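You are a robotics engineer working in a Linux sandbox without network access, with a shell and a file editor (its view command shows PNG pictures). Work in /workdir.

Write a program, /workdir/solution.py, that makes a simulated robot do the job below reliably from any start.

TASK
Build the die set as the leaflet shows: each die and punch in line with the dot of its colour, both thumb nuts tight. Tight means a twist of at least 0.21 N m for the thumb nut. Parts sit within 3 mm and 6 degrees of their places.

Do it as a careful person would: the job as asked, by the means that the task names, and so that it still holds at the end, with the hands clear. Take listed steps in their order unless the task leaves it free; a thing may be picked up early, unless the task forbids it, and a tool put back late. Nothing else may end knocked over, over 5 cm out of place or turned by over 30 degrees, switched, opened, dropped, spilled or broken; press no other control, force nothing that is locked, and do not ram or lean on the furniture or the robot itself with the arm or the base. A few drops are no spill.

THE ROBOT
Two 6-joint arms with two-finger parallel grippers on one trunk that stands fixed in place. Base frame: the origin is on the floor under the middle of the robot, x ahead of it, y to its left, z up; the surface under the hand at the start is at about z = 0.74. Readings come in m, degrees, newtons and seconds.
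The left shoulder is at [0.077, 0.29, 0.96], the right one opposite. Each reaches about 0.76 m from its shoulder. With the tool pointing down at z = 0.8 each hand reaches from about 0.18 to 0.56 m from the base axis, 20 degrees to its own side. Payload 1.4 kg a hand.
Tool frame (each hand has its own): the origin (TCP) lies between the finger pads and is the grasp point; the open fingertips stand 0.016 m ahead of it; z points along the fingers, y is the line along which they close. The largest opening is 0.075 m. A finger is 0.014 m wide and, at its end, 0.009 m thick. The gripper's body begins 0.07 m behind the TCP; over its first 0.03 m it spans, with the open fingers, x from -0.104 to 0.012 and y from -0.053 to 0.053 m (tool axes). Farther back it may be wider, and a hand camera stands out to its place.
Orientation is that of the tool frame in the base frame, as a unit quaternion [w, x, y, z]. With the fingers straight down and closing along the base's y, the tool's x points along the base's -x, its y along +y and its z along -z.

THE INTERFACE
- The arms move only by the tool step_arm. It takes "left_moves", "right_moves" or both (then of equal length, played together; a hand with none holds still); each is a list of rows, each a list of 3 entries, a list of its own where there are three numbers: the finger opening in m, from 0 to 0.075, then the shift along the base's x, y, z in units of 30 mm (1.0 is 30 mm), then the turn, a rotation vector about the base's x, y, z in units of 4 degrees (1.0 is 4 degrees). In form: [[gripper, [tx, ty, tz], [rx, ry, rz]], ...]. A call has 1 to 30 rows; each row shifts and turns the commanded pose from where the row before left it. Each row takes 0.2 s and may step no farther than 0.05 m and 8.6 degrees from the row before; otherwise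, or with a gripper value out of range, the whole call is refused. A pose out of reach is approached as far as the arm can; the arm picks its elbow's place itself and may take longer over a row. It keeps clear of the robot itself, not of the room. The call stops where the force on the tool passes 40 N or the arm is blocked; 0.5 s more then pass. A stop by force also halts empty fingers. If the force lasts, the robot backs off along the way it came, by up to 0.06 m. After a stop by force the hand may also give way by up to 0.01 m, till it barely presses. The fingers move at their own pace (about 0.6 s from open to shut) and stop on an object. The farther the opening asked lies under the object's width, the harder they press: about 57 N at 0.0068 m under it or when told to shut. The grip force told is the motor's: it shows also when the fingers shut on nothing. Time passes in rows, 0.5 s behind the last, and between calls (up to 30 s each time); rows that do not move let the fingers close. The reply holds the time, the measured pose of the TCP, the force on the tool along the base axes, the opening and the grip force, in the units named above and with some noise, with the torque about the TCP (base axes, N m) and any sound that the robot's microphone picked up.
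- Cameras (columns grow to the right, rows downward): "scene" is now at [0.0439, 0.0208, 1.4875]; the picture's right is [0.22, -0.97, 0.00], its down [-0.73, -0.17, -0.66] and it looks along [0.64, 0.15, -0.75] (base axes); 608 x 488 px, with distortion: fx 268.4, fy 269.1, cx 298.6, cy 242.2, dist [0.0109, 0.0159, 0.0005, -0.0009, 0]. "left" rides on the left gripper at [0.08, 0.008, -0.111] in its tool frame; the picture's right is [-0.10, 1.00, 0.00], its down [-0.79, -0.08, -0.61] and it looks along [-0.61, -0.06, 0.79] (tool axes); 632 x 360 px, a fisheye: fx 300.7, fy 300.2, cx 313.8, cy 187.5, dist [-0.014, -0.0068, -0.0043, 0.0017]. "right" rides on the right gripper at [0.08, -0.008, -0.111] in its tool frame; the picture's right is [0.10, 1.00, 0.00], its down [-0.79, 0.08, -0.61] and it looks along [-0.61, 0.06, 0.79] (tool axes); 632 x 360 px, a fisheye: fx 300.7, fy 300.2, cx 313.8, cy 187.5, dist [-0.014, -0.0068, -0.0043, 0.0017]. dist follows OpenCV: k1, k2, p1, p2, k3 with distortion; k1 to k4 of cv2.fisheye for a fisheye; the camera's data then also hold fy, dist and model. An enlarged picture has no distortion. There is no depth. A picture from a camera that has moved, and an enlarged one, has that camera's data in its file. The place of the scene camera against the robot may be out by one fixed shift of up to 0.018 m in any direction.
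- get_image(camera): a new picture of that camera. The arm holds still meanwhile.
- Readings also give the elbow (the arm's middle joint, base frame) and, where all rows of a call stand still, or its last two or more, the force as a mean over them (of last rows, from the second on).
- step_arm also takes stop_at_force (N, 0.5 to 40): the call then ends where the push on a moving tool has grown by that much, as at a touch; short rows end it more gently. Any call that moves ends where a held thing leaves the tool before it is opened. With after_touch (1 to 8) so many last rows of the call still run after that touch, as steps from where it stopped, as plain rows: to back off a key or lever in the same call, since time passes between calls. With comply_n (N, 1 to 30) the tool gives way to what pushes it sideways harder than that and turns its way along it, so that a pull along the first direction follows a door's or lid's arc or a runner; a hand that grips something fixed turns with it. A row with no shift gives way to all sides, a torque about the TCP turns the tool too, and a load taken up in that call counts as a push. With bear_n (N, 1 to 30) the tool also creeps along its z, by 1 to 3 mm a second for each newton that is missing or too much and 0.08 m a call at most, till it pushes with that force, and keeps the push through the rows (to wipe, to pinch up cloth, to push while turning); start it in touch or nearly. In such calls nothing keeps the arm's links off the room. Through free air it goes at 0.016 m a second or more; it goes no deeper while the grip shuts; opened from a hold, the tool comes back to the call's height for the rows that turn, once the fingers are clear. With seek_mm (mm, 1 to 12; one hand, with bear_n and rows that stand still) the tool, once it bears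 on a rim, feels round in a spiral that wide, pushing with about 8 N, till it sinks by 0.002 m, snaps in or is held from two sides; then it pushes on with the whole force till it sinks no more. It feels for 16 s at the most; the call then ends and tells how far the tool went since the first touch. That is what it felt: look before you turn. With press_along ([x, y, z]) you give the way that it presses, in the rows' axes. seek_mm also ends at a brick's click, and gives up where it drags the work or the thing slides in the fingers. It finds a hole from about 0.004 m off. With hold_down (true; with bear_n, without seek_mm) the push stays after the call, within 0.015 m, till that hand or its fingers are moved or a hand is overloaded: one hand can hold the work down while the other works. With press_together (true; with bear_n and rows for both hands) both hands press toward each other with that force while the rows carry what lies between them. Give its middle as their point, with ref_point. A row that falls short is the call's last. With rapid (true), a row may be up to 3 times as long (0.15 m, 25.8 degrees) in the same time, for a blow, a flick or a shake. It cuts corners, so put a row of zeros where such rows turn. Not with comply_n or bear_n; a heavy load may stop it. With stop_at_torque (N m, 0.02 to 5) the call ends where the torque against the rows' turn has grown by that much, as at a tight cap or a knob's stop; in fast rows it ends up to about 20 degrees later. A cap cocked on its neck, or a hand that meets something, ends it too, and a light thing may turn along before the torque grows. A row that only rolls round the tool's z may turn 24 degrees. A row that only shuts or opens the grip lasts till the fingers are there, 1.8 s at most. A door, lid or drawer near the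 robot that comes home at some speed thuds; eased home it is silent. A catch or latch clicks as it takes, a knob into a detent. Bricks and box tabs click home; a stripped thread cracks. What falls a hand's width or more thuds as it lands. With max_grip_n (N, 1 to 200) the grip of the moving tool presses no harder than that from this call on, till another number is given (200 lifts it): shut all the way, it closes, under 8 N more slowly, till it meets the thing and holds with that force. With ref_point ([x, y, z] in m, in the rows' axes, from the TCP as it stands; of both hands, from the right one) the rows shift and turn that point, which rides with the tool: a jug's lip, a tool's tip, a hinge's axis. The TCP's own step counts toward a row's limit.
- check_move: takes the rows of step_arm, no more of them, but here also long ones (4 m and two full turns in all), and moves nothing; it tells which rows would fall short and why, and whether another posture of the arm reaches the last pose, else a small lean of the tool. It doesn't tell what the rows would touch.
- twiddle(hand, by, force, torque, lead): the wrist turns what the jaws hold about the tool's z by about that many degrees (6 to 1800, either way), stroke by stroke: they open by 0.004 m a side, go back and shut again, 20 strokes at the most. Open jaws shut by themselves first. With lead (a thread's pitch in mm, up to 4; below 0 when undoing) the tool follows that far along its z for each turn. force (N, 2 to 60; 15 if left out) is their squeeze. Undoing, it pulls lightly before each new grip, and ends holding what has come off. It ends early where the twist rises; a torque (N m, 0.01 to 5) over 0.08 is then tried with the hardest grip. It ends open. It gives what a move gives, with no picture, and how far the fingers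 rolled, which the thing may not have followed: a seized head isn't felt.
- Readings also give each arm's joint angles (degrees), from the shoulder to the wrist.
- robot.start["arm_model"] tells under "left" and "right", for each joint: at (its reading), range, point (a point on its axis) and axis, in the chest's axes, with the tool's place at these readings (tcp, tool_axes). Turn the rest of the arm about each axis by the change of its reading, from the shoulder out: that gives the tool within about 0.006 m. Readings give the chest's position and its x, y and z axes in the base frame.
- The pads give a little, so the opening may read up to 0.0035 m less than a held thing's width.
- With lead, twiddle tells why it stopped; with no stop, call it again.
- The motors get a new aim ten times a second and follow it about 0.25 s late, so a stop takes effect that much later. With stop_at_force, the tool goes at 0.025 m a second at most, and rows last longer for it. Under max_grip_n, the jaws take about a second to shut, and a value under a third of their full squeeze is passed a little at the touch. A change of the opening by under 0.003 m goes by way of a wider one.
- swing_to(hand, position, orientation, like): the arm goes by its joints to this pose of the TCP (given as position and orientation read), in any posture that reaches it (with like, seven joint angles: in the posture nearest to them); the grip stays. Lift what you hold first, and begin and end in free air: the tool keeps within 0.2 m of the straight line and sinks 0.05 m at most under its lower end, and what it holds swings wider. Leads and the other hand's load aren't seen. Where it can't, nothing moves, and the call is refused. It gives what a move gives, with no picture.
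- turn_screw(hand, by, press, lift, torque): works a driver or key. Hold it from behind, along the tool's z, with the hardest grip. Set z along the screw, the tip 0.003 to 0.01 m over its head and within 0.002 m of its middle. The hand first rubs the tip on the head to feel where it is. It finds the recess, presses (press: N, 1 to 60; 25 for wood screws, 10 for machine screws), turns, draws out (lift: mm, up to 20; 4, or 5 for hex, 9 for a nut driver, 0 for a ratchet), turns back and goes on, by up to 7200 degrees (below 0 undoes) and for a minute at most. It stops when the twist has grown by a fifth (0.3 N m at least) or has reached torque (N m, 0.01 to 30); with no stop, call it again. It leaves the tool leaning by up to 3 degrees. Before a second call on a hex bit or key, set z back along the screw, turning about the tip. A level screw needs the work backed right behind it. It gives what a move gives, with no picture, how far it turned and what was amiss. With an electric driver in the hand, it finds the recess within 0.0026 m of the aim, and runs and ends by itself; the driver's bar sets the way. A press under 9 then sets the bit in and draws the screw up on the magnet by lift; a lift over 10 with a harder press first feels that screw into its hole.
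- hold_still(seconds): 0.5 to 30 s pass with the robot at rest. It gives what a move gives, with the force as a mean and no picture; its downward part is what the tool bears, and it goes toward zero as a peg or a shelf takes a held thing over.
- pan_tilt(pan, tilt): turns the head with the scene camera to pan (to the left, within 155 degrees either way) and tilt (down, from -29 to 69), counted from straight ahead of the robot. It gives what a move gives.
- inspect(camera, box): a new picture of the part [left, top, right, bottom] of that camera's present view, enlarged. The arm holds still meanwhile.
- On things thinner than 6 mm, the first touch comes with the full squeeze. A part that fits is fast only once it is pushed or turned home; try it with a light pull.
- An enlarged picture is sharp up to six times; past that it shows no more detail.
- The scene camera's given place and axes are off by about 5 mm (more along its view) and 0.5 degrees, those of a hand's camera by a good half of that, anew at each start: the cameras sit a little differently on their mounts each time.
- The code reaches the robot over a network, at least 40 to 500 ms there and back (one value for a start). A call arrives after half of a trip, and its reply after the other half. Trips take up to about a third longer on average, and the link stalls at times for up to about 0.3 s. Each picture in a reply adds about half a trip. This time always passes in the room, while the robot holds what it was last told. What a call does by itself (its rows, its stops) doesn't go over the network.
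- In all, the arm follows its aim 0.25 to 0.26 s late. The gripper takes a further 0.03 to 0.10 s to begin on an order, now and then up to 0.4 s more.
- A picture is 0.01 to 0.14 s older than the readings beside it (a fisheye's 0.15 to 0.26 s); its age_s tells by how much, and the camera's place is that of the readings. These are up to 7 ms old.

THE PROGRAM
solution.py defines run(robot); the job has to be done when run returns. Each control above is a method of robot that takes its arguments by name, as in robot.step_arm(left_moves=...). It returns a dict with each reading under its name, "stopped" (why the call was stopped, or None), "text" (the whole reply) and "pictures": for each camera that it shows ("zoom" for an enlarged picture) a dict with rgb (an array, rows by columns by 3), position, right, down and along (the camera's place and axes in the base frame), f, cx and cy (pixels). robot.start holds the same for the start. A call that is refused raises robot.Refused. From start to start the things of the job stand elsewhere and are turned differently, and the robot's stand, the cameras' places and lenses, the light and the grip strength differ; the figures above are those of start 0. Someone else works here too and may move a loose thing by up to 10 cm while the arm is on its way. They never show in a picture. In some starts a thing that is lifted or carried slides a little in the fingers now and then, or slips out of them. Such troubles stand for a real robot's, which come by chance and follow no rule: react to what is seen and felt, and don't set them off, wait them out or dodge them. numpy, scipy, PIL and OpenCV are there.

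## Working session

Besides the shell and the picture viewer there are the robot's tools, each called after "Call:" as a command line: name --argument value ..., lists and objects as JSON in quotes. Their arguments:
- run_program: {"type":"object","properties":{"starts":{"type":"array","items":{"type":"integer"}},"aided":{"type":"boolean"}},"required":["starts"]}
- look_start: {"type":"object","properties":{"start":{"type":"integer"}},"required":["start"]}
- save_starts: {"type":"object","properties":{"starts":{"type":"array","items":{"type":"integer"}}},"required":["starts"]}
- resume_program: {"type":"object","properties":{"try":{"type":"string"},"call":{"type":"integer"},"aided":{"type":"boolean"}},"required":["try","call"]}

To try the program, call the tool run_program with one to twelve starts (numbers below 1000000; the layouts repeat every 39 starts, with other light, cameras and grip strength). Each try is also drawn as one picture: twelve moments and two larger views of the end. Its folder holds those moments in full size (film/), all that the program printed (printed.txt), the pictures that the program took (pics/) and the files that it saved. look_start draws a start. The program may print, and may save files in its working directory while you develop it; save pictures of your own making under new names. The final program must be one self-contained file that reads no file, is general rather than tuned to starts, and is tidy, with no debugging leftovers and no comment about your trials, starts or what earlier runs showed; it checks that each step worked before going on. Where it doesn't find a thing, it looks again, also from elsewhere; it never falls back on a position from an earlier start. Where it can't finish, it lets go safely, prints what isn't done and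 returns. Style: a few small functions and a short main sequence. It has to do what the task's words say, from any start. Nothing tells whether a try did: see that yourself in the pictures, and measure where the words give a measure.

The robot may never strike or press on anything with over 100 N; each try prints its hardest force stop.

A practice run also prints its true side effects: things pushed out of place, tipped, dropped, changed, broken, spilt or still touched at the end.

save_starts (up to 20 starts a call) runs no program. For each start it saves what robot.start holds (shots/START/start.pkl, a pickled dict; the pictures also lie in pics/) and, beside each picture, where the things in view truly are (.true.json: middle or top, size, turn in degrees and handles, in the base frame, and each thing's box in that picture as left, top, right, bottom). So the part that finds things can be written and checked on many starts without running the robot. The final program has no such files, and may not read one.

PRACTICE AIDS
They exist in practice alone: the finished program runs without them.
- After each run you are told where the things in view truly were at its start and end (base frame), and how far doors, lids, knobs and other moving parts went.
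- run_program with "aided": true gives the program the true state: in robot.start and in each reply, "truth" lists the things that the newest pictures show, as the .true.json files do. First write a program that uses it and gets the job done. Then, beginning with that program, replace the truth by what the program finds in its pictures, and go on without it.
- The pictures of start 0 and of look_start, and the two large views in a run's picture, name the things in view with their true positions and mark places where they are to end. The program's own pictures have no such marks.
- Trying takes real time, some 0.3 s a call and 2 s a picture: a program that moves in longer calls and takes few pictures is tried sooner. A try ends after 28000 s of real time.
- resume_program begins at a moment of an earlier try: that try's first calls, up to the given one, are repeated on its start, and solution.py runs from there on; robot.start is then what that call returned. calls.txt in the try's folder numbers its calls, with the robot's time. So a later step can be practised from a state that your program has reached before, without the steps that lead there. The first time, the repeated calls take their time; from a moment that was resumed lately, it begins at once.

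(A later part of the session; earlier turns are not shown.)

```bash
cd /workdir && cat src/30_belief.py src/50_world.py
```

```text
# ---------------------------------------------------------------- what is believed, and how surely

class Belief:
    """A Kalman filter over the errors of all frames."""
    SIZE = 220

    def __init__(self):
        self.mean, self.cov, self.used = np.zeros(self.SIZE), np.zeros((self.SIZE, self.SIZE)), 0

    def add(self, spread, mean=0.0):
        slot = slice(self.used, self.used + len(spread))
        self.used += len(spread)
        self.mean[slot], self.cov[slot, slot] = mean, np.diag(np.square(spread))
        return slot

    def fade(self, slot, keep, spread):
        """Keeps a share of some errors, and adds new doubt to them."""
        self.mean[slot] *= keep
        self.cov[slot] *= np.reshape(keep, (-1, 1))
        self.cov[:, slot] *= keep
        self.cov[slot, slot] += np.diag(np.square(spread))

    def learn(self, jacobian, information, pull):
        """Takes in a measurement of jacobian @ error, given in information form."""
        cross = self.cov @ jacobian.T
        gain = cross @ inv(np.eye(len(pull)) + information @ jacobian @ cross)
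        self.mean += gain @ pull
        self.cov -= gain @ information @ cross.T
        self.cov = (self.cov + self.cov.T) / 2


class Frame:
    """An uncertain pose that rides on another one, or stands in the robot's base frame."""

    def __init__(self, belief, parent=None, local=np.eye(4), spread=np.zeros(6)):
        self.belief, self.parent, self.local, self.slot = belief, parent, local, belief.add(spread)

    def locate(self):
        """The pose in the base frame, and how it depends on the errors."""
        above, jacobian = self.parent.locate() if self.parent else (np.eye(4), np.zeros((6, Belief.SIZE)))
        pose = above @ nudge(self.local, self.belief.mean[self.slot])
        jacobian = lever(pose[:3, 3] - above[:3, 3]) @ jacobian
        jacobian[:, self.slot] += axes(above)
        return pose, jacobian

    @property
    def pose(self):
        return self.locate()[0]

    def seen_from(self, other):
        pose, jacobian = self.locate()
        if other is None:
            return pose, jacobian
        origin, drift = other.locate()
        return inv(origin) @ pose, axes(origin).T @ (jacobian - lever(pose[:3, 3] - origin[:3, 3]) @ drift)

    def doubt(self, other):
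        """The covariance of the pose as seen from the other frame."""
        jacobian = self.seen_from(other)[1]
        return jacobian @ self.belief.cov @ jacobian.T

    def put(self, parent, local, spread):
        """Forgets what was known and starts from this pose."""
        self.parent, self.local = parent, local
        self.belief.fade(self.slot, np.zeros(6), spread)

    def slack(self, spread, pivot=np.zeros(3)):
        """Twists, as columns, by which the frame may have moved about a point in its parent's frame."""
        return lever(self.seen_from(self.parent)[0][:3, 3] - pivot) * spread

    def loosen(self, slack):
        self.belief.cov[self.slot, self.slot] += slack @ slack.T

    def hand_to(self, parent):
        """Lets the frame ride on another parent from now on, keeping what is known."""
        self.local, jacobian = self.seen_from(parent)
        self.parent, change = parent, np.eye(Belief.SIZE)
        change[self.slot] = jacobian
        self.belief.mean[self.slot] = 0
        self.belief.cov = change @ self.belief.cov @ change.T

    def pin(self, other, points, axis, value, spread):
        """Takes in that these points of the frame have that coordinate in the other frame."""
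        pose, jacobian = self.seen_from(other)
        places = carry(pose, np.array(points, float))
        rows = np.array([lever(place - pose[:3, 3])[axis] for place in places]) @ jacobian
        self.belief.learn(rows, np.eye(len(rows)) / spread ** 2, (value - places[:, axis]) / spread ** 2)


class Thing(Frame):
    def __init__(self, belief, kind, paint=None):
        super().__init__(belief)
        self.kind, self.paint, self.shape = kind, paint, SHAPES[kind]
        self.found, self.fitted, self.mishaps = False, False, 0

    def __str__(self):
        return f"{self.paint} {self.kind}"


class Tool(Frame):
    """A hand's true TCP: the joints as read, plus their offsets, play, sag and a wandering rest."""
    WANDER = 0.13 * DEG

    def __init__(self, belief, side, q):
        super().__init__(belief, spread=sigmas(3, 0.6))
        self.side, self.q, self.way = side, q, np.zeros(6)
        self.offset = belief.add(np.full(6, 2.0 * DEG))
        self.play = belief.add(np.full(6, 0.12 * DEG), -0.2 * DEG)
        self.sag = belief.add(np.array([0, 0.1, 0.1, 0.2, 0.2, 0.2]) * DEG, np.array([0, 0, 0, 0.25, 0, 0]) * DEG)
        self.wander = belief.add(np.full(6, self.WANDER))

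    def moved(self, q):
        step = q - self.q
        self.q, self.way = q, np.clip(self.way + step / (0.25 * DEG), -1, 1)
        keep = np.exp(-(np.abs(step) + 0.3 * np.abs(step).max()) / 0.35)
        self.belief.fade(self.wander, keep, self.WANDER * np.sqrt(1 - keep ** 2))

    def locate(self, q=None, way=None):
        q, way = (self.q, self.way) if q is None else (q, way)
        terms = ((self.offset, 1), (self.wander, 1), (self.play, way),
                 (self.sag, gravity_torques(self.side, links(self.side, q))))
        frames = links(self.side, q + sum(self.belief.mean[slot] * by for slot, by in terms))
        root = shift(*SHOULDER * [1, self.side, 1])
        pose = nudge(root, self.belief.mean[self.slot]) @ inv(root) @ frames[-1]
        jacobian, twists = np.zeros((6, Belief.SIZE)), joint_twists(self.side, frames)
        jacobian[:, self.slot] = lever(pose[:3, 3] - root[:3, 3])
        for slot, by in terms:
            jacobian[:, slot] = twists * by
        return pose, jacobian

    def rough_joints(self, poses):
        """About what the joints read with the tool truly at these poses, and the reach that is left."""
        root, mean = shift(*SHOULDER * [1, self.side, 1]), self.belief.mean
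        q, reach = joints_for(self.side, root @ inv(nudge(root, mean[self.slot])) @ poses)
        return q - mean[self.offset], reach

    def exact_joints(self, pose, way):
        """What the joints read with the tool truly at the pose, when they came there that way."""
        aim = self.rough_joints(pose)[0]
        return 2 * aim - self.rough_joints(self.locate(aim, way)[0])[0]


# ---------------------------------------------------------------- the bench and what is on it

COLOURS = ("green", "red", "yellow", "blue")
KIT = ([("base", "silver"), ("holder", "silver"), ("punch plate", "silver"), ("stripper plate", "black"),
        ("top plate", "orange")] + list(product(("die", "punch"), COLOURS))
       + 2 * [("spacer", "bronze"), ("spring", "purple"), ("nut", "black")])
STAND = box((-200, 168), (-430, 430), (860, 892))
FURNITURE = [box(xs, (-1200, 1200), zs) for xs, zs in (  # about the bench's middle: its top, the wall, the window sill
    ((-225, 600), (-30, 0)), ((230, 600), (0, 700)), ((160, 600), (211, 261)))]
GOOD_FIT, SURE_FIT = 0.45, 0.62
Rest = namedtuple("Rest", "parent local spread")


def is_flat(thing):
    return thing.kind.endswith("plate") or thing.kind in ("base", "holder")


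def is_over(flat, point):
    return (np.abs(carry(inv(flat.pose), point[None])[0, :2]) < flat.shape.solids[0].corners[:, :2].max(0)).all()


def on_floor(shape, attitude, z):
    """The attitude, raised or lowered till the shape rests at the height z."""
    return shift(z=z - carry(attitude, shape.corners)[:, Z].min()) @ attitude


class World:
    def __init__(self):
        self.belief, self.arms = Belief(), []
        self.kit = [Thing(self.belief, kind, paint) for kind, paint in KIT]
        self.base, self.holder = self.kit[:2]
        self.leaflet, self.rack = Thing(self.belief, "leaflet", "bench"), Thing(self.belief, "rack")
        self.head, self.bench, self.bench_half = Frame(self.belief), Frame(self.belief), None
        self.seat_rows = {"die": 0, "punch": 0}

    def things(self):
        return [thing for thing in self.kit + [self.leaflet, self.rack] if thing.found]

    def parts(self, kind, paint=None):
        return [thing for thing in self.kit if thing.kind == kind and paint in (None, thing.paint)]

    def solids(self, but):
        """(solid, pose) pairs for the furniture and all things but one."""
        poses = [([STAND], np.eye(4)), (FURNITURE, self.bench.pose)][:1 + (self.bench_half is not None)]
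        poses += [(thing.shape.solids, thing.pose) for thing in self.things() if thing is not but]
        return [(solid, pose) for solids, pose in poses for solid in solids]

    def bodies(self, origin, but):
        """The planes of all that can block the sight, in the frame of the origin."""
        hands = [(solid, pose) for arm in self.arms for pose in [arm.tool.pose] for solid in arm.blinds()]
        return [solid.planes @ inv(pose) @ origin for solid, pose in self.solids(but) + hands]

    def fit(self, view, thing, bodies=None, slack=np.zeros((6, 1))):
        guess, jacobian = thing.seen_from(view.camera)
        added = jacobian[:, thing.slot] @ slack
        doubt = jacobian @ self.belief.cov @ jacobian.T + added @ added.T
        return Fitter(view, thing.shape, thing.paint, guess, doubt,
                      bodies or self.bodies(view.camera.pose, thing)).run()

    def accept(self, view, thing, fit):
        self.belief.learn(thing.seen_from(view.camera)[1], fit.information, fit.pull)

    def observe(self, view, thing, slack=None):
        """Corrects the belief by the thing's edges; tells whether it was seen. It may have moved by the slack."""
        fit = self.fit(view, thing)
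        if slack is not None and fit.score < 0.75:
            moved = self.fit(view, thing, slack=slack)
            if moved.score > max(fit.score + 0.12, GOOD_FIT + 0.05):
                fit = moved
                thing.loosen(slack)
        if fit.score > GOOD_FIT:
            self.accept(view, thing, fit)
        return fit.score > GOOD_FIT

    def set_bench(self, view):
        """Finds the bench as the largest patch of its colour."""
        mask = cv2.morphologyEx(view.mask("bench"), cv2.MORPH_OPEN, np.ones((3, 3)))
        if mask.mean() < 0.02:
            raise Trouble("the bench is not in sight")
        middle, (length, depth), yaw = footprint(view.on_level(max(contours(mask), key=cv2.contourArea), BENCH_Z))
        self.bench.put(None, shift(*middle, BENCH_Z) @ turn(Z, yaw % np.pi - np.pi / 2), np.zeros(6))
        self.anchor(self.bench, view.camera)
        self.bench_half = np.array([depth, length]) / 2

    def find_leaflet(self, view):
        """The leaflet stands where its border has the bench's colour outside, but not inside."""
        x, y, yaw = np.meshgrid(np.arange(-60, 61, 8), np.arange(-140, 141, 8), np.arange(-12, 13, 2))
        poses = (shift(x * MM, y * MM) @ turn(Z, yaw * DEG)).reshape(-1, 4, 4)
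        seen = inv(view.camera.pose) @ self.bench.pose @ poses
        outside, inside = (view.share("bench", carry(seen, leaflet_border(margin))) for margin in (7, -7))
        self.leaflet.put(self.bench, poses[(outside - inside).argmax()], sigmas([5, 6, 0], [0, 0, 1.2]))
        self.leaflet.found = True
        self.observe(view, self.leaflet)

    def on_bench(self, points, margin=0.0):
        return (np.abs(carry(inv(self.bench.pose), points)[..., :2]) < self.bench_half - margin).all(-1)

    def patches(self, view, thing):
        """Outlines of what has the thing's paint and is not explained by something else."""
        mask, to_camera = view.mask(thing.paint).copy(), inv(view.camera.pose)

        def outline(pose, corners):
            return cv2.convexHull(view.project(carry(to_camera @ pose, corners)).astype(np.int32))

        pixels = np.mgrid[:view.size[0]:4, :view.size[1]:4].T
        over_bench = self.on_bench(view.on_level(pixels.reshape(-1, 2), BENCH_Z + 20 * MM), -20 * MM)
        mask &= cv2.resize(over_bench.reshape(pixels.shape[:2]).astype(np.uint8), view.size)
        for other in self.things():
            inside = cv2.fillConvexPoly(np.zeros_like(mask), outline(other.pose, other.shape.solids[0].corners), 1)
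            if other is self.leaflet or other.paint == thing.paint or cv2.mean(mask, inside)[0] > 0.3:
                mask[inside > 0] = 0
        cv2.drawContours(mask, contours(cv2.morphologyEx(mask, cv2.MORPH_CLOSE, np.ones((3, 3)))), -1, 1, cv2.FILLED)
        brush = 17 if is_flat(thing) else 13 if thing.paint == "black" else 3
        return contours(cv2.morphologyEx(mask, cv2.MORPH_OPEN, cv2.getStructuringElement(cv2.MORPH_ELLIPSE, [brush] * 2)))

    def flat_rests(self, view, thing, patch):
        loose = thing.kind.endswith("plate")
        for z in BENCH_Z + MM * np.array([0, RAIL_TOP] if loose else [0]):
            middle, _, yaw = footprint(view.on_level(patch, z + thing.shape.solids[0].corners[:, Z].max()))
            for flip in (0, np.pi) if thing is self.base else (0,):
                yield Rest(None, shift(*middle, z) @ turn(Z, yaw + flip),
                           sigmas([8, 8, 4], [7, 4, 4]) if loose else sigmas([10, 10, 0], [0, 0, 4]))

    def round_rests(self, view, thing, patch, upright):
        spot = cv2.convexHull(patch)[:, 0]
        spot = np.array([cv2.minEnclosingCircle(spot)[0]])
        painted = thing.shape.solids[0].corners.mean(0)[None]
        if upright and thing.kind in ("die", "punch") and self.holder.found:
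            for x, y in HOLDER_SEATS:
                seat = shift(x * MM, y * MM, HOLDER_TOP * MM - thing.shape.drums[0].foot * MM)
                head = carry(self.holder.pose @ seat, painted)
                if norm(view.on_level(spot, head[0, Z]) - head) < 10 * MM:
                    yield Rest(self.holder, seat, sigmas([0.5, 0.5, 0.3], [0.5, 0.5, 0]))
        attitudes = [np.eye(4)] if upright else [turn(X, np.pi)] + [
            turn(Z, yaw) @ turn(Y, np.pi / 2) for yaw in np.arange(12) * np.pi / 6]
        flats = [other for other in self.things() if is_flat(other)]
        for attitude, floor in product(attitudes, [None] + flats):
            level = carry(floor.pose, floor.shape.solids[0].corners)[:, Z].max() if floor else BENCH_Z
            pose = on_floor(thing.shape, attitude, level)
            head = carry(pose, painted)[0]
            pose = shift(*view.on_level(spot, head[Z])[0] - head) @ pose
            below = [flat for flat in flats if is_over(flat, pose[:3, 3])]
            if (floor in below) if floor else not {self.base, self.holder} & set(below):
                lying = abs(attitude[Z, Z]) < 0.5
                yield Rest(None, pose, sigmas([3, 3, 1], [3, 3, 10]) if lying else sigmas([3, 3, 0], 0))

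    def best_rest(self, view, thing, rests):
        """Of (patch, rest) pairs, the rest whose edges fit the view best."""
        best, bodies = (NO_FIT, None), self.bodies(view.camera.pose, thing)
        for patch, rest in rests:
            thing.put(*rest)
            corners = view.project(carry(thing.seen_from(view.camera)[0], thing.shape.solids[0].corners))
            share = cv2.contourArea(patch) / cv2.contourArea(cv2.convexHull(corners.astype(np.float32)))
            if 0.25 < share < 2.2 and self.on_bench(thing.pose[None, :3, 3], 20 * MM * is_flat(thing)):
                self.anchor(thing, view.camera)
                fit = self.fit(view, thing, bodies)
                fit = fit._replace(score=fit.score - 0.15 * max(0.0, abs(np.log(share)) - 0.2))
                best = max(best, (fit, rest), key=lambda pair: pair[0].score)
        return best

    def anchor(self, thing, camera):
        """Lets a thing that was placed by a picture share the errors of that picture's camera."""
        if thing.parent is None:
            pose, drift = camera.locate()
            ray = thing.local[:3, 3] - pose[:3, 3]
            along_level = np.diag([1.0, 1, 1, 0, 0, 1])
            along_level[:3, Z] -= ray / ray[Z]
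            change = np.eye(Belief.SIZE)
            change[thing.slot] += along_level @ lever(ray) @ drift
            self.belief.cov = change @ self.belief.cov @ change.T

    def search(self, view, thing):
        """Looks for the thing all over the view, however it lies; tells whether it was seen."""
        former, was_found = Rest(thing.parent, thing.seen_from(thing.parent)[0], sigmas(2, 1)), thing.found
        thing.found = False
        patches = self.patches(view, thing)
        if is_flat(thing):
            fit, rest = self.best_rest(view, thing, [(p, r) for p in patches for r in self.flat_rests(view, thing, p)])
        else:
            fit, rest = NO_FIT, None
            for upright in (True, False):
                if fit.score < SURE_FIT:
                    rests = [(p, r) for p in patches for r in self.round_rests(view, thing, p, upright)]
                    other, its_rest = self.best_rest(view, thing, rests)
                    if other.score > fit.score + (0 if upright else 0.1):
                        fit, rest = other, its_rest
        seen = fit.score > GOOD_FIT
        thing.put(*rest if seen else former)
        thing.found = seen or was_found
        if seen:
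            self.anchor(thing, view.camera)
            self.accept(view, thing, fit)
            if thing.parent is self.holder:
                self.seat_rows[thing.kind] = thing.local[Y, 3]
        return seen

    def find_rack(self, view):
        """The rack is looked for under the stripper plate."""
        pose = self.parts("stripper plate")[0].pose
        self.rack.put(None, shift(*pose[:2, 3], BENCH_Z) @ turn(Z, heading(pose)), sigmas([5, 10, 0], [0, 0, 2]))
        self.anchor(self.rack, view.camera)
        self.rack.found = self.observe(view, self.rack)

    def read_dots(self, view):
        """The colours of the base's dots, along its x."""
        base = self.base.seen_from(view.camera)[0]
        shares = {(colour, x): view.share(colour, carry(base, ring(3, BASE_TOP, x, DOT_ROW)[0]))
                  for colour, x in product(COLOURS, STATIONS)}
        order = max(permutations(COLOURS), key=lambda colours: sum(map(shares.get, zip(colours, STATIONS))))
        if sorted(map(shares.get, zip(order, STATIONS)))[1] < 0.3:
            raise Trouble("the dots on the base cannot be read")
        return dict(zip(order, STATIONS))


def contours(mask):
    return [patch[:, 0] for patch in cv2.findContours(mask, cv2.RETR_EXTERNAL, cv2.CHAIN_APPROX_NONE)[0]]


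def footprint(points):
    """The middle, the long and the short side, and the long side's heading of the rectangle round the points."""
    middle, sides, angle = cv2.minAreaRect(points[:, :2].astype(np.float32))
    return middle, sorted(sides, reverse=True), (angle + 90 * (sides[0] < sides[1])) * DEG


def mosaic(pictures, camera, focal=1000):
    """Joins enlarged pictures that were taken from one place."""
    spans = np.array([[(corner - np.array([p["cx"], p["cy"]])) * focal / p["f"]
                       for corner in (0, np.array(p["rgb"].shape[1::-1]) - 1)] for p in pictures])
    centre = -np.floor(spans[:, 0].min(0))
    rgb = np.full((*np.ceil(spans[:, 1].max(0) + centre).astype(int)[::-1], 3), UNPAINTED, np.uint8)
    for picture, (start, _) in zip(pictures, spans):
        cv2.warpAffine(picture["rgb"], np.c_[np.eye(2) * focal / picture["f"], start + centre], rgb.shape[1::-1], rgb,
                       cv2.INTER_LINEAR, cv2.BORDER_TRANSPARENT)
    return View(rgb, focal, centre, camera)
```

```bash
cd /workdir && cat src/40_vision.py && cat dev.py devlib.py
```

```text
# ---------------------------------------------------------------- fitting shapes to pictures

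BENCH_RGB, UNPAINTED = np.array([85, 125, 110]), (200, 0, 140)
PAINTS = {  # ranges of hue, saturation and brightness, with the bench balanced to BENCH_RGB
    "bench": ((140, 180), (0.2, 0.45), (0.15, 1)),
    "green": ((105, 148), (0.27, 1), (0.15, 1)),
    "red": ((-25, 11), (0.28, 1), (0.15, 1)),
    "yellow": ((36, 65), (0.3, 1), (0.3, 1)),
    "blue": ((205, 238), (0.42, 1), (0.2, 1)),
    "purple": ((243, 300), (0.25, 1), (0.08, 1)),
    "orange": ((10, 33), (0.6, 1), (0.25, 1)),
    "bronze": ((12, 95), (0.25, 1), (0.05, 1)),
    "black": ((180, 300), (0, 0.6), (0, 0.45)),
    "silver": ((185, 300), (0, 0.45), (0.25, 1)),
}
Fit = namedtuple("Fit", "score pose information pull")
NO_FIT = Fit(0.0, None, None, None)


def camera_pose(picture):
    sides = np.array([picture["right"], picture["down"], picture["along"]]).T
    return make_pose(picture["position"], Rotation.from_matrix(sides))


def hidden(points, eye, bodies):
    """Which points cannot be seen from the eye; each body is given by its planes."""
    planes = np.array(bodies)
    at_eye = planes[..., :3] @ eye + planes[..., 3] + 0.3 * MM
    slope = np.tensordot(points - eye, planes[..., :3], (1, 2))
    crossing = -at_eye / np.where(slope == 0, 1e-12, slope)
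    enters = np.where(slope < 0, crossing, 0).max(2)
    leaves = np.where(slope < 0, 1, crossing).min(2)
    return (enters < np.minimum(leaves, 1)).any(1)


def window_mean(images, numbers, pixels, reach):
    """The mean of the windows round these pixels, each cut from its own half-size image."""
    total = np.zeros((2 * reach + 1, 2 * reach + 1), np.float32)
    for number, (u, v) in zip(numbers, (pixels / 2 - reach).round().astype(int).tolist()):
        top, left = max(-v, 0), max(-u, 0)
        window = images[number][v + top:max(v + len(total), 0), u + left:max(u + len(total), 0)]
        total[top:top + window.shape[0], left:left + window.shape[1]] += window
    return total / len(pixels)


class View:
    """A picture without distortion, and the frame of its camera."""

    def __init__(self, rgb, focal, centre, camera):
        self.rgb, self.focal, self.centre, self.camera = rgb, focal, np.array(centre), camera
        self.size, self.masks = np.array(rgb.shape[1::-1]), {}
        self.image = cv2.GaussianBlur(255 * (rgb.astype(np.float32) / 255) ** 0.75, (0, 0), 0.7)

    def project(self, points):
        return self.centre + self.focal * points[..., :2] / np.maximum(points[..., 2:], 0.01)

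    def on_level(self, pixels, z):
        """Where the rays through these pixels meet the height z."""
        pose = self.camera.pose
        rays = np.c_[(pixels - self.centre) / self.focal, np.ones(len(pixels))] @ pose[:3, :3].T
        return pose[:3, 3] + rays * (z - pose[Z, 3]) / rays[:, 2:]

    def shows(self, points, bodies):
        pixels = self.project(points)
        return ((pixels > 3) & (pixels < self.size - 4)).all(1) & ~hidden(points, np.zeros(3), bodies)

    @cached_property
    def hsv(self):
        smooth = cv2.GaussianBlur(self.rgb.astype(np.float32) / 255, (0, 0), 0.8)
        hue, saturation, value = cv2.split(cv2.cvtColor(smooth, cv2.COLOR_RGB2HSV))
        bench = (np.abs(hue - 160) < 22) & (np.abs(saturation - 0.32) < 0.12) & (value > 0.2)
        if bench.mean() > 0.03:
            gain = BENCH_RGB / 255 / np.median(smooth[bench][::7], axis=0)
            smooth *= gain / gain.mean() * np.clip(gain.mean(), 0.7, 1.3)
        return cv2.split(cv2.cvtColor(np.minimum(smooth, 1), cv2.COLOR_RGB2HSV))

    def mask(self, paint):
        if paint not in self.masks:
            ((low, high), saturations, values), (hue, saturation, value) = PAINTS[paint], self.hsv
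            fits = ((hue >= low) & (hue <= high)) | (hue >= low + 360)
            if saturations[0] == 0:
                fits |= saturation < 0.14
            for channel, (least, most) in ((saturation, saturations), (value, values)):
                fits &= (channel >= least) & (channel <= most)
            self.masks[paint] = fits.astype(np.uint8)
        return self.masks[paint]

    def share(self, paint, points):
        """The share of these points, or of each set of them, that is seen on that paint."""
        pixels = np.clip(self.project(points).round().astype(int), 0, self.size - 1)
        return self.mask(paint)[pixels[..., 1], pixels[..., 0]].mean(-1)

    @cached_property
    def ridges(self):
        """At half size and for eight directions, how near each pixel is to an edge across it."""
        small = cv2.resize(self.image, None, fx=0.5, fy=0.5, interpolation=cv2.INTER_AREA)
        dx, dy = (cv2.Sobel(small, cv2.CV_32F, *order) / 8 for order in ((1, 0), (0, 1)))
        across = [norm(dx * float(np.cos(a)) + dy * float(np.sin(a)), axis=2) for a in np.arange(8) * np.pi / 8]
        maps = []
        for k in range(8):
            strength = np.maximum(across[k] - across[k - 4], 0)
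            near = cv2.GaussianBlur(cv2.dilate(strength / (strength + 6), np.ones((3, 3))), (0, 0), 1)
            maps.append(near - 0.7 * cv2.blur(near, (21, 21)))
        return maps

    def edges_near(self, pixels, normals, reach):
        """For each pixel, the place and strength of the likeliest edge along its normal."""
        steps = np.arange(-reach - 1, reach + 1.1, 0.5)
        probes = pixels[:, None] + steps[:, None] * normals[:, None]
        tangents = normals[:, None, ::-1] * [1, -1]
        profile = sum(cv2.remap(self.image, (probes + aside * tangents).astype(np.float32), None, cv2.INTER_LINEAR,
                                borderMode=cv2.BORDER_REPLICATE) for aside in (-1, 0, 1)) / 3
        slope, steps = norm(profile[:, 2:] - profile[:, :-2], axis=2), steps[2:-2]
        before, here, after = slope[:, :-2], slope[:, 1:-1], slope[:, 2:]
        worth = np.sqrt(here) * (here >= before) * (here >= after) * np.exp(-0.7 * (steps / reach) ** 2)
        best = np.arange(len(pixels)), worth.argmax(1)
        bend = np.minimum(before[best] - 2 * here[best] + after[best], -1e-6)
        offsets = steps[best[1]] + np.clip(0.25 * (before[best] - after[best]) / bend, -0.5, 0.5)
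        return pixels + offsets[:, None] * normals, here[best] * (worth[best] > 0)


def as_view(picture, camera):
    return View(picture["rgb"], picture["f"], (picture["cx"], picture["cy"]), camera)


class Fitter:
    """Fits a shape to a view. Poses are in the camera's frame: the guess, nudged by root @ whims."""
    EDGE_SLACK, SHARP = 0.15 * MM, 3.0

    def __init__(self, view, shape, paint, guess, doubt, bodies):
        self.view, self.shape, self.paint, self.guess, self.bodies = view, shape, paint, guess, bodies
        spreads, ways = np.linalg.eigh(doubt)
        self.root = ways * np.sqrt(np.maximum(spreads, 0))
        self.choose_edges(np.zeros(6))

    def pose(self, whims):
        return nudge(self.guess, self.root @ whims)

    def visible(self, pose, points):
        bevels = np.array([0, 0, 0, 0.5 * MM * bool(self.shape.profiles)])
        own = [solid.planes @ inv(pose) + bevels for solid in self.shape.solids]
        return self.view.shows(carry(pose, points), self.bodies + own)

    def choose_edges(self, whims):
        pose = self.pose(whims)
        points, tangents, numbers = self.shape.outline(inv(pose)[:3, 3])
        shown = self.visible(pose, points)
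        self.points, self.tangents = points[shown], tangents[shown]
        self.members = numbers[shown, None] == np.unique(numbers[shown])
        return len(self.points) >= 12

    def linearise(self, whims):
        """The edge points' pixels and normals, and how far a twist moves them along these."""
        pose = self.pose(whims)
        points = carry(pose, self.points)
        pixels = self.view.project(points)
        along = self.view.project(points + 0.1 * MM * self.tangents @ pose[:3, :3].T) - pixels
        normals = along[:, ::-1] * [1, -1] / (norm(along, axis=1, keepdims=True) + 1e-12)
        depth = points[:, 2:]
        push = self.view.focal / depth * np.c_[normals, -(normals * points[:, :2]).sum(1, keepdims=True) / depth]
        return pixels, normals, np.c_[push, np.cross(points - pose[:3, 3], push)]

    def solve(self, whims, targets, trust, scale):
        """Robust steps that draw the edge points to their targets; each edge may be a little off as a whole."""
        slack = 0.15 + self.EDGE_SLACK * self.view.focal / self.guess[Z, 3]
        share = self.members @ np.minimum(1, 10 / self.members.sum(0))
        unknowns = np.r_[whims, np.zeros(self.members.shape[1])]
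        for step in range(4):
            pixels, normals, jacobian = self.linearise(unknowns[:6])
            design = np.c_[jacobian @ self.root, slack * self.members]
            misses = ((targets - pixels) * normals).sum(1) - design[:, 6:] @ unknowns[6:]
            weights = trust * share / (1 + (misses / (scale * (2 if step == 0 else 1))) ** 2) / scale ** 2
            normal = design.T @ (design * weights[:, None]) + np.eye(len(unknowns))
            change = np.linalg.solve(normal, design.T @ (weights * misses) - unknowns)
            unknowns, misses = unknowns + change, misses - design @ change
        full = np.c_[jacobian, design[:, 6:]]
        inner = full.T @ (full * weights[:, None])
        information = inner[:6, :6] - inner[:6, 6:] @ np.linalg.solve(normal[6:, 6:], inner[6:, :6])
        seen = np.c_[jacobian, design[:, 6:]].T @ (weights * (misses + design @ unknowns))
        pull = seen[:6] - inner[:6, 6:] @ np.linalg.solve(normal[6:, 6:], seen[6:])
        return unknowns, misses, information, pull

    def refine(self, whims, reach):
        noise = 0.3 + 0.04 * MM * self.view.focal / self.guess[Z, 3]
        for step, span in enumerate(np.geomspace(reach, 2 + 2 * noise, 5)):
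            if step in (0, 3) and not self.choose_edges(whims):
                return NO_FIT
            targets, strengths = self.view.edges_near(*self.linearise(whims)[:2], span)
            trust = strengths ** 2 / (strengths ** 2 + (1.5 * self.SHARP) ** 2)
            scale = noise if step == 4 else max(noise, span / 4)
            unknowns, misses, information, pull = self.solve(whims, targets, trust, scale)
            whims = unknowns[:6]
        held = (strengths > self.SHARP) & (np.abs(misses) < 1.6 * noise)
        score = held.mean() - 0.004 * whims @ whims - 0.02 * np.mean(unknowns[6:] ** 2)
        return Fit(score * min(1.0, self.paint_share(self.pose(whims)) / 0.5), self.pose(whims), information, pull)

    def painted(self, pose):
        return self.shape.painted[self.visible(pose, self.shape.painted) & bool(self.paint)]

    def paint_share(self, pose):
        points = self.painted(pose)
        return self.view.share(self.paint, carry(pose, points)) if len(points) else 1.0

    def votes(self, whims, reach, painted):
        """How well the outline matches for each shift of it, in steps of two pixels."""
        pixels, normals, _ = self.linearise(whims)
        ways = np.round(np.arctan2(normals[:, 1], normals[:, 0]) * 8 / np.pi).astype(int) % 8
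        votes = window_mean(self.view.ridges, ways, pixels, reach)
        if len(painted):
            spots = self.view.project(carry(self.pose(whims), painted))
            votes += 0.4 * window_mean([self.view.mask(self.paint)[::2, ::2]], [0] * len(spots), spots, reach)
        return pixels, votes

    def starts(self, slides, count):
        """The likeliest poses when the guess may be far off; slides maps whims to the shift in the picture."""
        reach = int(min(1.7 * norm(slides, 2), 90)) + 2
        steps = np.moveaxis(np.mgrid[-reach:reach + 1, -reach:reach + 1][::-1], 0, -1) * 2.0
        penalty = 0.006 * (steps @ inv(slides @ slides.T + 4 * np.eye(2)) * steps).sum(2)
        unslide = np.eye(6) - np.linalg.pinv(slides) @ slides
        found, painted = [], self.painted(self.guess)
        for whims in np.r_[np.zeros((1, 6)), np.random.default_rng(0).normal(size=(count, 6)) * 1.2] @ unslide:
            pixels, votes = self.votes(whims, reach, painted)
            votes = votes - penalty - 0.003 * whims @ whims
            best = np.unravel_index(votes.argmax(), votes.shape)
            found.append((votes[best], whims + np.linalg.pinv(slides) @ steps[best], pixels + steps[best]))
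        found.sort(key=lambda entry: -entry[0])
        return [self.solve(whims, targets, 1.0, 3.0)[0][:6] for _, whims, targets in found[:1 + min(count // 8, 2)]]

    def run(self):
        if len(self.points) < 12:
            return NO_FIT
        _, normals, jacobian = self.linearise(np.zeros(6))
        moves = jacobian @ self.root
        spread = np.sqrt((moves ** 2).sum(1).mean())
        starts = [np.zeros(6)]
        if spread > 2:
            slides = np.linalg.solve(normals.T @ normals + 0.1 * np.eye(2), normals.T @ moves)
            warp = np.sqrt(((moves - normals @ slides) ** 2).sum(1).mean())
            starts = self.starts(slides, int(min(warp ** 2, 50)))
        return max((self.refine(whims, np.clip(3 + 2 * spread, 4, 7)) for whims in starts), key=lambda fit: fit.score)

exec(open('/workdir/devlib.py').read())
np.set_printoptions(precision=1,suppress=True,linewidth=220)
G=globals();D=type('D',(),dict(n=0,t=0,world=None,log=open('dev.log','w',buffering=1),depth=0,rob=None,last=None,truth={},cpu=0))
os.makedirs('snap',exist_ok=True)
import builtins
def say(*a): builtins.print(f'{D.n:4d} {D.t:6.1f}'+' '*D.depth,*a,file=D.log)
class Rec:
    def __init__(s,robot): s.robot=robot;s.start=robot.start;s.Refused=robot.Refused
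    def __getattr__(s,n):
        def f(**k):
            r=getattr(s.robot,n)(**k);D.n+=1;D.t=r.get('t',D.t)
            for a in r.get('truth',()): D.truth.setdefault(a['name'],{})[D.n]=D.truth.get(a['name'],{}).get(D.n,[])+[a]
            if 'left_position' in r: D.last=r
            if r.get('stopped') or 'sound' in r['text'].lower() or 'heard' in r['text'].lower(): say('!!',n,r['stopped'],[l for l in r['text'].split('\n') if not l.startswith(('left','right','chest','head','t:'))])
            with open('calls.pkl','ab') as fh: pickle.dump((D.n,n,k,{a:b for a,b in r.items() if a!='pictures'}),fh)
            return r
        return f
def snap(name,obj): dump(G,obj,f'snap/{name}.pkl',D.rob,[('lens',a.lens['rgb']) for a in D.world.arms])
def wrap(owner,name,before=None,after=None):
    f=G[name] if owner is None else getattr(owner,name)
    def g(*a,**k):
        c=before(*a,**k) if before else None;D.depth+=1
        try: r=f(*a,**k)
        finally: D.depth-=1
        if after: after(c,r,*a,**k)
        return r
    G.__setitem__(name,g) if owner is None else setattr(owner,name,g)
def tw(t): return np.r_[t[:3]/MM,t[3:]/DEG]
def _view(c,v,arm,*a,**k): snap(f'{D.n:04d}',(D.world,arm.name,v.focal,v.centre))
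wrap(Arm,'view',after=_view)
def _fit(c,f,w,view,thing,bodies=None,**k):
    if bodies is None and (f.pose is not None): D.fits.append(f'{f.score:.2f}')
D.fits=[]
wrap(World,'fit',after=_fit)
def _ob0(w,view,thing,*a,**k): D.fits=[];return thing.seen_from(view.camera.parent)[0]
def _ob(c,r,w,view,thing,*a,**k):
    if not D.fits: return
    p=thing.seen_from(view.camera.parent)[0];s=''
    if view.camera.parent: s=f'sd{np.sqrt(np.diag(thing.doubt(view.camera.parent)))[:3]/MM}'
    say('see' if r else 'MISS',thing,'/'.join(D.fits),'d',tw(gap(p,c)),s,f'f{view.focal:.0f}')
wrap(World,'observe',_ob0,_ob)
wrap(World,'search',after=lambda c,r,w,v,t:say('search',t,r,t.pose[:3,3]/MM,f'L{lean(t.pose)/DEG:.0f}',t.parent))
def _sl(c,r,arm,pose,*a,**k): say('slide',f'{norm(c)/MM:.1f}','miss',tw(gap(pose,arm.tool.pose)),'F',D.last[arm.name+'_force'])
wrap(Arm,'slide',lambda arm,pose,*a,**k:gap(pose,arm.tool.pose)[:3],_sl)
wrap(Arm,'travel',after=lambda c,r,arm,q:say('travel',arm.name,q/DEG,'miss',(q-arm.tool.q)/DEG))
wrap(Arm,'grip',after=lambda c,r,arm,o:say('grip',f'{o/MM:.1f} -> {arm.width/MM:.1f}',D.last[arm.name+'_gripper_force']))
wrap(Arm,'see_fingers',after=lambda c,r,arm:say('fingers',r,tw(arm.world.belief.mean[arm.camera.slot])))
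def _pk(arm,t,g): say('PICK',t,arm.name,f'tilt {np.degrees(np.arcsin(-g[2,0])):.0f} roll {np.degrees(np.arcsin(g[2,1])):.0f}',g[:3,3]/MM)
wrap(None,'pick',_pk,lambda c,r,arm,t,g:say('hold',tw(gap(t.seen_from(arm.tool)[0],inv(g)))))
wrap(None,'put',lambda arm,g:(say('PUT',arm.held,g.frame,g.pose[:3,3]/MM),arm.held)[1],lambda t,r,arm,g:say('result',t,(inv(placed(g))@t.pose)[:3,3]/MM,f'L{lean(inv(placed(g))@t.pose)/DEG:.1f}'))
wrap(None,'next_move',lambda *a,**k:_time.process_time(),lambda c,r,*a,**k:say(f'plan cost {r.cost:.1f} {_time.process_time()-c:.1f}s'))
wrap(None,'plan_release',after=lambda c,r,arm,g:say(f'release {r[1]/MM:.1f}'))
wrap(None,'look_at_work',after=lambda c,r,arm,g:say('over',(inv(placed(g)@turn(Z,heading(inv(placed(g))@arm.held.pose)*0))@arm.held.pose)[:3,3]/MM,f'entry {g.entry/MM:.0f} L{lean(inv(placed(g))@arm.held.pose)/DEG:.1f}'))
def begin(robot):
    """a fresh world, or the one saved at the moment named in /workdir/resume.txt"""
    rob=D.rob=Rec(robot)
    if robot.start.get('t',0)>0:
        run,n=open('/workdir/resume.txt').read().split();D.n=int(n)
        D.world,state=load(G,f'/workdir/runs/{run}/snap/cp{int(n):04d}.pkl',rob)
        rob.start=dict(robot.start,pictures={'scene':dict(rgb=np.zeros((488,608,3),np.uint8),**state.pop('scene'))},)
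        return rob,D.world,state
    D.world=World();D.world.arms=[Arm(rob,D.world,h) for h in SIDES]
    return rob,D.world,None
def checkpoint(**state):
    p=D.rob.start['pictures']['scene'];say('CHECKPOINT',D.n)
    snap(f'cp{D.n:04d}',(D.world,dict(state,scene={k:p[k] for k in('f','cx','cy')})))
def guarded(f):
    def run(robot):
        try: f(robot)
        except Exception as e:
            say(traceback.format_exc());builtins.print('EXC',D.n,repr(e)[:200])
        builtins.print('cpu',round(_time.process_time()))
    return run
def print(*a):
    say('TROUBLE',*a);builtins.print(D.n,*a)
def job(robot,upto=99):
    rob,w,st=begin(robot)
    if st is None:
        dots=survey(rob,w);say(dots)
        for arm in w.arms[::-1]: get_bearings(arm)
        st=dict(dots=dots,i=0)
    for i,(t,g) in enumerate(steps(w,st['dots'])):
        if st['i']<=i<upto:
            checkpoint(dots=st['dots'],i=i)
            install(rob,w,t,g)
    if st['i']<=i: checkpoint(dots=st['dots'],i=min(upto,i+1))
    return rob,w
D.lee=[]
wrap(Arm,'squeeze',after=lambda c,r,arm,p,s:D.lee.append((r[1],r[0].min())))
def _tr(c,r,arm,q):
    if min(D.lee)[0]>.3: say(f'leeway {min(D.lee)[0]:.1f} room {min(D.lee)[1]/MM:.1f}')
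wrap(Arm,'travel',lambda arm,q:D.lee.clear(),_tr)
import pickle,io,os,time as _time,traceback,sys
def _ids(G,robot):
    M={'robot':robot,'STAND':G['STAND']}
    M.update({'S'+k:v for k,v in G['SHAPES'].items()})
    M.update({'C'+k:v for k,v in G.items() if isinstance(v,type) and v.__module__==G['World'].__module__})
    return M
def dump(G,obj,path,robot=None,extra=()):
    M={id(v):k for k,v in _ids(G,robot).items() if v is not None};M.update({id(v):k for k,v in extra})
    class P(pickle.Pickler):
        def persistent_id(s,o): return M.get(id(o))
    with open(path,'wb') as f: P(f).dump(obj)
def load(G,path,robot=None):
    M=_ids(G,robot)
    class U(pickle.Unpickler):
        def persistent_load(s,k): return np.zeros((360,632,3),np.uint8) if k=='lens' else M[k]
    return U(open(path,'rb')).load()
```

```bash
cd /workdir && cat fake.py fk.sh t_why.py dv.py x7.py lg.sh build.py; ps aux | grep -c fake.py
```

```text
"""kinematic stand-in: python fake.py start [upto] ; log in tmp/fake<start>/dev.log"""
import sys,os
os.environ["OMP_NUM_THREADS"]=os.environ["OPENBLAS_NUM_THREADS"]="1"
import dv
s=int(sys.argv[1]);w0=dv.true_world(s);st=dv.pickle.load(open(f'/workdir/runs/008_start{s}/log.pkl','rb'))[0][2]
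os.makedirs(f'/workdir/tmp/fake{s}',exist_ok=True);os.chdir(f'/workdir/tmp/fake{s}')
import core
G=vars(core);exec(open('/workdir/dev.py').read(),G)
from core import *
class Fake:
    class Refused(Exception): pass
    def __init__(s): s.start=st;s.t=0;s.width={h:.075 for h in SIDES};s.pose={}
    def reply(s):
        r=dict(t=s.t,stopped=None,text='')
        for h,side in SIDES.items():
            q=np.clip(joints_for(side,s.pose[h])[0],*JOINT_RANGE.T);P=links(side,q)[-1];x,y,z,w=Rotation.from_matrix(P[:3,:3]).as_quat()
            r.update({h+'_position':P[:3,3],h+'_orientation':[w,x,y,z],h+'_joint angles':np.insert(q/DEG,2,0),h+'_width':s.width[h],h+'_force':[0,0,0],h+'_gripper_force':0,h+'_wrist_torque':[0,0,0]})
        return r
    def step_arm(s,**k):
        for h in SIDES:
            for g,t,r in k.get(h+'_moves',()):
                assert norm(t)*.03<=.05 and norm(r)*4<=8.6 and 0<=g<=.075
                s.pose[h]=nudge(s.pose[h],np.r_[np.array(t)*.03,np.array(r)*4*DEG]);s.t+=.2
                if g>0: s.width[h]=g
                else:
                    a=[a for a in w0.arms if a.name==h][0];p=a.tool.pose[:3,3]
                    s.width[h]=grip_width(a.held or min(w0.kit[2:],key=lambda t:norm(t.pose[:3,3]+[0,0,t.shape.height]-p)-.06*is_flat(t)*is_over(t,p)))-.001
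        s.t+=.8;return s.reply()
F=Fake();rob=D.rob=Rec(F);D.world=w0
for a in w0.arms: a.robot=rob;F.pose[a.name]=a.aim.copy()
def view(arm,*a,**k): F.t+=.5;D.n+=1
Arm.view=view;World.observe=lambda *a,**k:True;Arm.lag=lambda s,q:np.full(6,1e-9)
def bv(robot,world):
    for arm in world.arms: arm.park()
G['bench_view']=bv;G['snap']=lambda *a:None
for a in w0.arms: a.park()
if os.environ.get('HOOK'): exec(open('/workdir/'+os.environ['HOOK']).read())
dots=dict(zip(COLOURS,STATIONS));t0=dv.time.time()
try:
    for arm in w0.arms[::-1]: get_bearings(arm)
    for t,g in steps(w0,dots): install(rob,w0,t,g)
    if 'fake_more' in G: fake_more(rob,w0)
except Trouble as e: builtins.print('FAIL',e)
builtins.print(s,f'calls {D.n} sim {F.t:.0f}s cpu {dv.time.time()-t0:.0f}s picks',open('dev.log').read().count('PICK'))
cd /workdir; python build.py; for s in ${@:-$(ls -d runs/008_start* | sed 's/.*start//' | sort -n)}; do echo $s; done | xargs -P2 -I{} sh -c 'python fake.py {} 2>&1 | tail -12 | uniq | cut -c1-150; grep -h leeway tmp/fake{}/dev.log | awk "{printf \"%s:%s/%s \",\$1,\$4,\$6} END{print \"\"}"'
from dv import *
def why(s,name,idx=None):
    w=true_world(s)
    for t in [t for t in w.kit if name in str(t)]:
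        names=[('stand',STAND,np.eye(4))]+[(n,f,w.bench.pose) for n,f in zip(('bench','wall','sill'),FURNITURE)]+[(str(o),so,o.pose) for o in w.things() if o is not t for so in o.shape.solids if not(o.kind in('die',) and t.kind!='die')]
        for arm in w.arms:
            V,own=grasps(t,t.pose,True);T=(t.pose@V);st=strain(arm,T,lift_for(t));ok=np.argwhere(np.isfinite(st))
            if not len(ok): continue
            if len(Picks(arm,t,t.pose,w.solids(t),True).costs): continue
            Ts=T[ok[:,0],ok[:,1]];B=hand_cloud(round((grip_width(t)+PICK_GAP)/MM))
            G=np.array([arm.gaps(Ts,B,[(so,p)]).min(1) for n,so,p in names]);best=np.argsort(-G.min(0))[:4]
            print(s,t,t.pose[:3,3],arm.name,'r',round(norm(t.pose[:2,3]-SHOULDER[:2]*[1,arm.side]),3),len(ok),'holder',(inv(w.holder.pose)@t.pose)[:2,3])
            for b in best: 
                g=V[ok[b,0],0];print('    tilt',round(np.degrees(np.arcsin(-g[2,0]))),'roll',round(np.degrees(np.arcsin(g[2,1]))),'q',(arm.tool.rough_joints(Ts[b])[0]/DEG).round(),[(names[k][0],round(G[k,b]*1000)) for k in np.argsort(G[:,b])[:3]])
for a in sys.argv[1:]: why(*a.split(':'))
from core import *
import pickle,time,glob,sys
np.set_printoptions(precision=3,suppress=True,linewidth=200)
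def dots(im,uv,col,r=8):
    for u in uv:
        if np.all(np.abs(u)<1e4): cv2.circle(im,tuple(np.round(u*16).astype(int)),r,col,-1,cv2.LINE_AA,4)
def overlay(world,view,things=None,im=None,scale=1):
    if im is None: im=cv2.resize(view.rgb[...,::-1],None,fx=scale,fy=scale,interpolation=cv2.INTER_CUBIC)
    for t in things or world.things():
        F=Fitter(view,t.shape,t.paint,t.seen_from(view.camera)[0],np.zeros((6,6)),world.bodies(view.camera.pose,t))
        if len(F.points): dots(im,(F.linearise(np.zeros(6))[0]+.5)*scale-.5,(0,0,255) if t.paint not in('red','orange') else (255,255,0))
    return im
def offsets(world,view,t,span=3):
    """per edge: mean offset in mm (outward for rings) and held share, at the believed pose"""
    T=t.seen_from(view.camera)[0];F=Fitter(view,t.shape,t.paint,T,np.zeros((6,6)),world.bodies(view.camera.pose,t))
    if len(F.points)<5: return {}
    P,_,N=t.shape.outline(inv(T)[:3,3]);N=N[F.visible(T,P)]
    px,n,J=F.linearise(np.zeros(6));tg,s=view.edges_near(px,n,span);o=((tg-px)*n).sum(1)
    out=np.cross(F.tangents,[0,0,1.]);flank=norm(out,axis=1)<.5;out[flank]=F.points[flank]*[1,1,0]
    for k in np.unique(N):
        m=N==k
        if np.ptp(F.tangents[m],axis=0).max()<1e-6 and not flank[m][0]: out[m]*=np.sign(out[m][0]@F.points[m][0])
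    out/=norm(out,axis=1,keepdims=True)+1e-9;g=(J[:,:3]*(out@T[:3,:3].T)).sum(1)/1000
    return {int(k):(np.median((o/g)[(N==k)&(s>3)]),((N==k)&(s>3)).sum()/(N==k).sum(),np.median(np.abs(o/g-np.median((o/g)[(N==k)&(s>3)]))[(N==k)&(s>3)])) for k in np.unique(N) if ((N==k)&(s>3)).sum()>2}
def survey_log(run):
    L=pickle.load(open(run+'/log.pkl','rb'))
    Zs=[r['pictures']['zoom'] for n,k,r in L if n=='inspect' and k['camera']=='scene']
    p=[r['pictures']['scene'] for n,k,r in L if n=='get_image'][0]
    K=np.array([[p['f'],0,p['cx']],[0,p['fy'],p['cy']],[0,0,1]]);K2=K.copy();K2[1,1]=p['f']
    w=World();w.head.put(None,camera_pose(p),sigmas(10,.5))
    v0=View(cv2.undistort(p['rgb'],K,np.array(p['dist']),None,K2),p['f'],(p['cx'],p['cy']),w.head);w.set_bench(v0)
    v=mosaic(Zs,w.head);w.find_leaflet(v)
    return w,v,v0,L
exec(open('/workdir/devlib.py').read())
import core as _core
def rundir(r): return glob.glob(f'/workdir/runs/{r}*')[0]
def at(run,n):
    """world, arm and view just before the picture of call n was used"""
    d=rundir(run);w,name,f,c=load(vars(_core),f'{d}/snap/{n:04d}.pkl');arm=[a for a in w.arms if a.name==name][0]
    p=picfile(run,n)
    return w,arm,View(cv2.imread(p)[...,::-1].copy(),f,c,arm.camera)
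def calls(run):
    f=open(rundir(run)+'/calls.pkl','rb');L=[]
    while True:
        try: L.append(pickle.load(f))
        except EOFError: return L
def sheet(run,ns,out='tmp/a.png',cols=3,size=500,raw=False,after=True):
    ims=[]
    for n in ns:
        w,arm,v=at(run,n)
        if after and not raw:
            for t in sorted(w.things(),key=lambda t:t is not arm.held): w.observe(v,t)
        im=v.rgb[...,::-1].copy() if raw else overlay(w,v)
        im=cv2.resize(im,(size,size),interpolation=cv2.INTER_AREA)[::-1,::-1].copy();cv2.putText(im,str(n),(5,20),0,.6,(255,255,255),2);ims.append(im)
    while len(ims)%cols: ims.append(0*ims[0])
    cv2.imwrite(out,np.vstack([np.hstack(ims[i:i+cols]) for i in range(0,len(ims),cols)]))
def picfile(run,n):
    ns=[c[0] for c in calls(run) if c[1]=='inspect'];P=sorted(glob.glob(rundir(run)+'/pics/*_zoom.png'),key=lambda p:int(p.split('/')[-1].split('_')[0]))
    return P[ns.index(n)+len(P)-len(ns)] if len(P)>=len(ns) else P[ns.index(n)]
class _R:
    def __init__(s,st): s.start=st
def true_world(s):
    import os
    f=f'/workdir/tmp/w{s}.pkl'
    if os.path.exists(f): return load(vars(_core),f)
    w,v,v0,L=survey_log(f'/workdir/runs/008_start{s}');T=L[0][2]['truth']
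    for t in w.kit: w.search(v,t)
    w.find_rack(v);w.arms=[Arm(_R(L[0][2]),w,h) for h in SIDES]
    for t in w.kit:
        m=[0,0,t.shape.height/2];c=carry(t.pose,np.array([m]))[0]
        M=[np.array(a['centre']) for a in T if a['name']==str(t) or t.kind=='base' and 'base' in a['name']]
        if M:
            e=min(M,key=lambda e:norm(e-c))
            if norm(e-c)<.04:
                for k in(X,Y): t.pin(None,[m],k,e[k],.001)
    for a in w.arms: a.robot=None;a.lens=None
    dump(vars(_core),w,f);return w
def nearest(w,arm,k=3):
    S=w.solids(arm.held);names={id(so):f'{x}#{i}' for x in w.things() for i,so in enumerate(x.shape.solids)};names.update({id(so):n for so,n in zip(FURNITURE+[STAND],['top','wall','sill','stand'])})
    R=[(arm.room(arm.tool.q[None],[x])[0]/MM,names[id(x[0])]) for x in S];return [(round(a,1),b) for a,b in sorted(R)[:k]]
@guarded
def run(robot):
    job(robot)
# lg.sh run from to [grep -v pattern]
awk -v a=$2 -v b=$3 '$1>=a && $1<=b' /workdir/runs/$1*/dev.log | grep -v "${4:-XXXX}" | sed 's/  */ /g; s/\[ /[/g; s/ \]/]/g' | cut -c1-${W:-130}
import glob,sys
src=''.join(open(f).read() for f in sorted(glob.glob('/workdir/src/*.py'))).rstrip()+'\n'
open('/workdir/core.py','w').write(src)
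if len(sys.argv)>1:
    if sys.argv[1]!='final':
        src='import os\nos.environ["OMP_NUM_THREADS"]=os.environ["OPENBLAS_NUM_THREADS"]="1"\n'+src
        for f in sys.argv[1:]: src+='\n\n'+open('/workdir/'+f).read()
    open('/workdir/solution.py','w').write(src)
1
```

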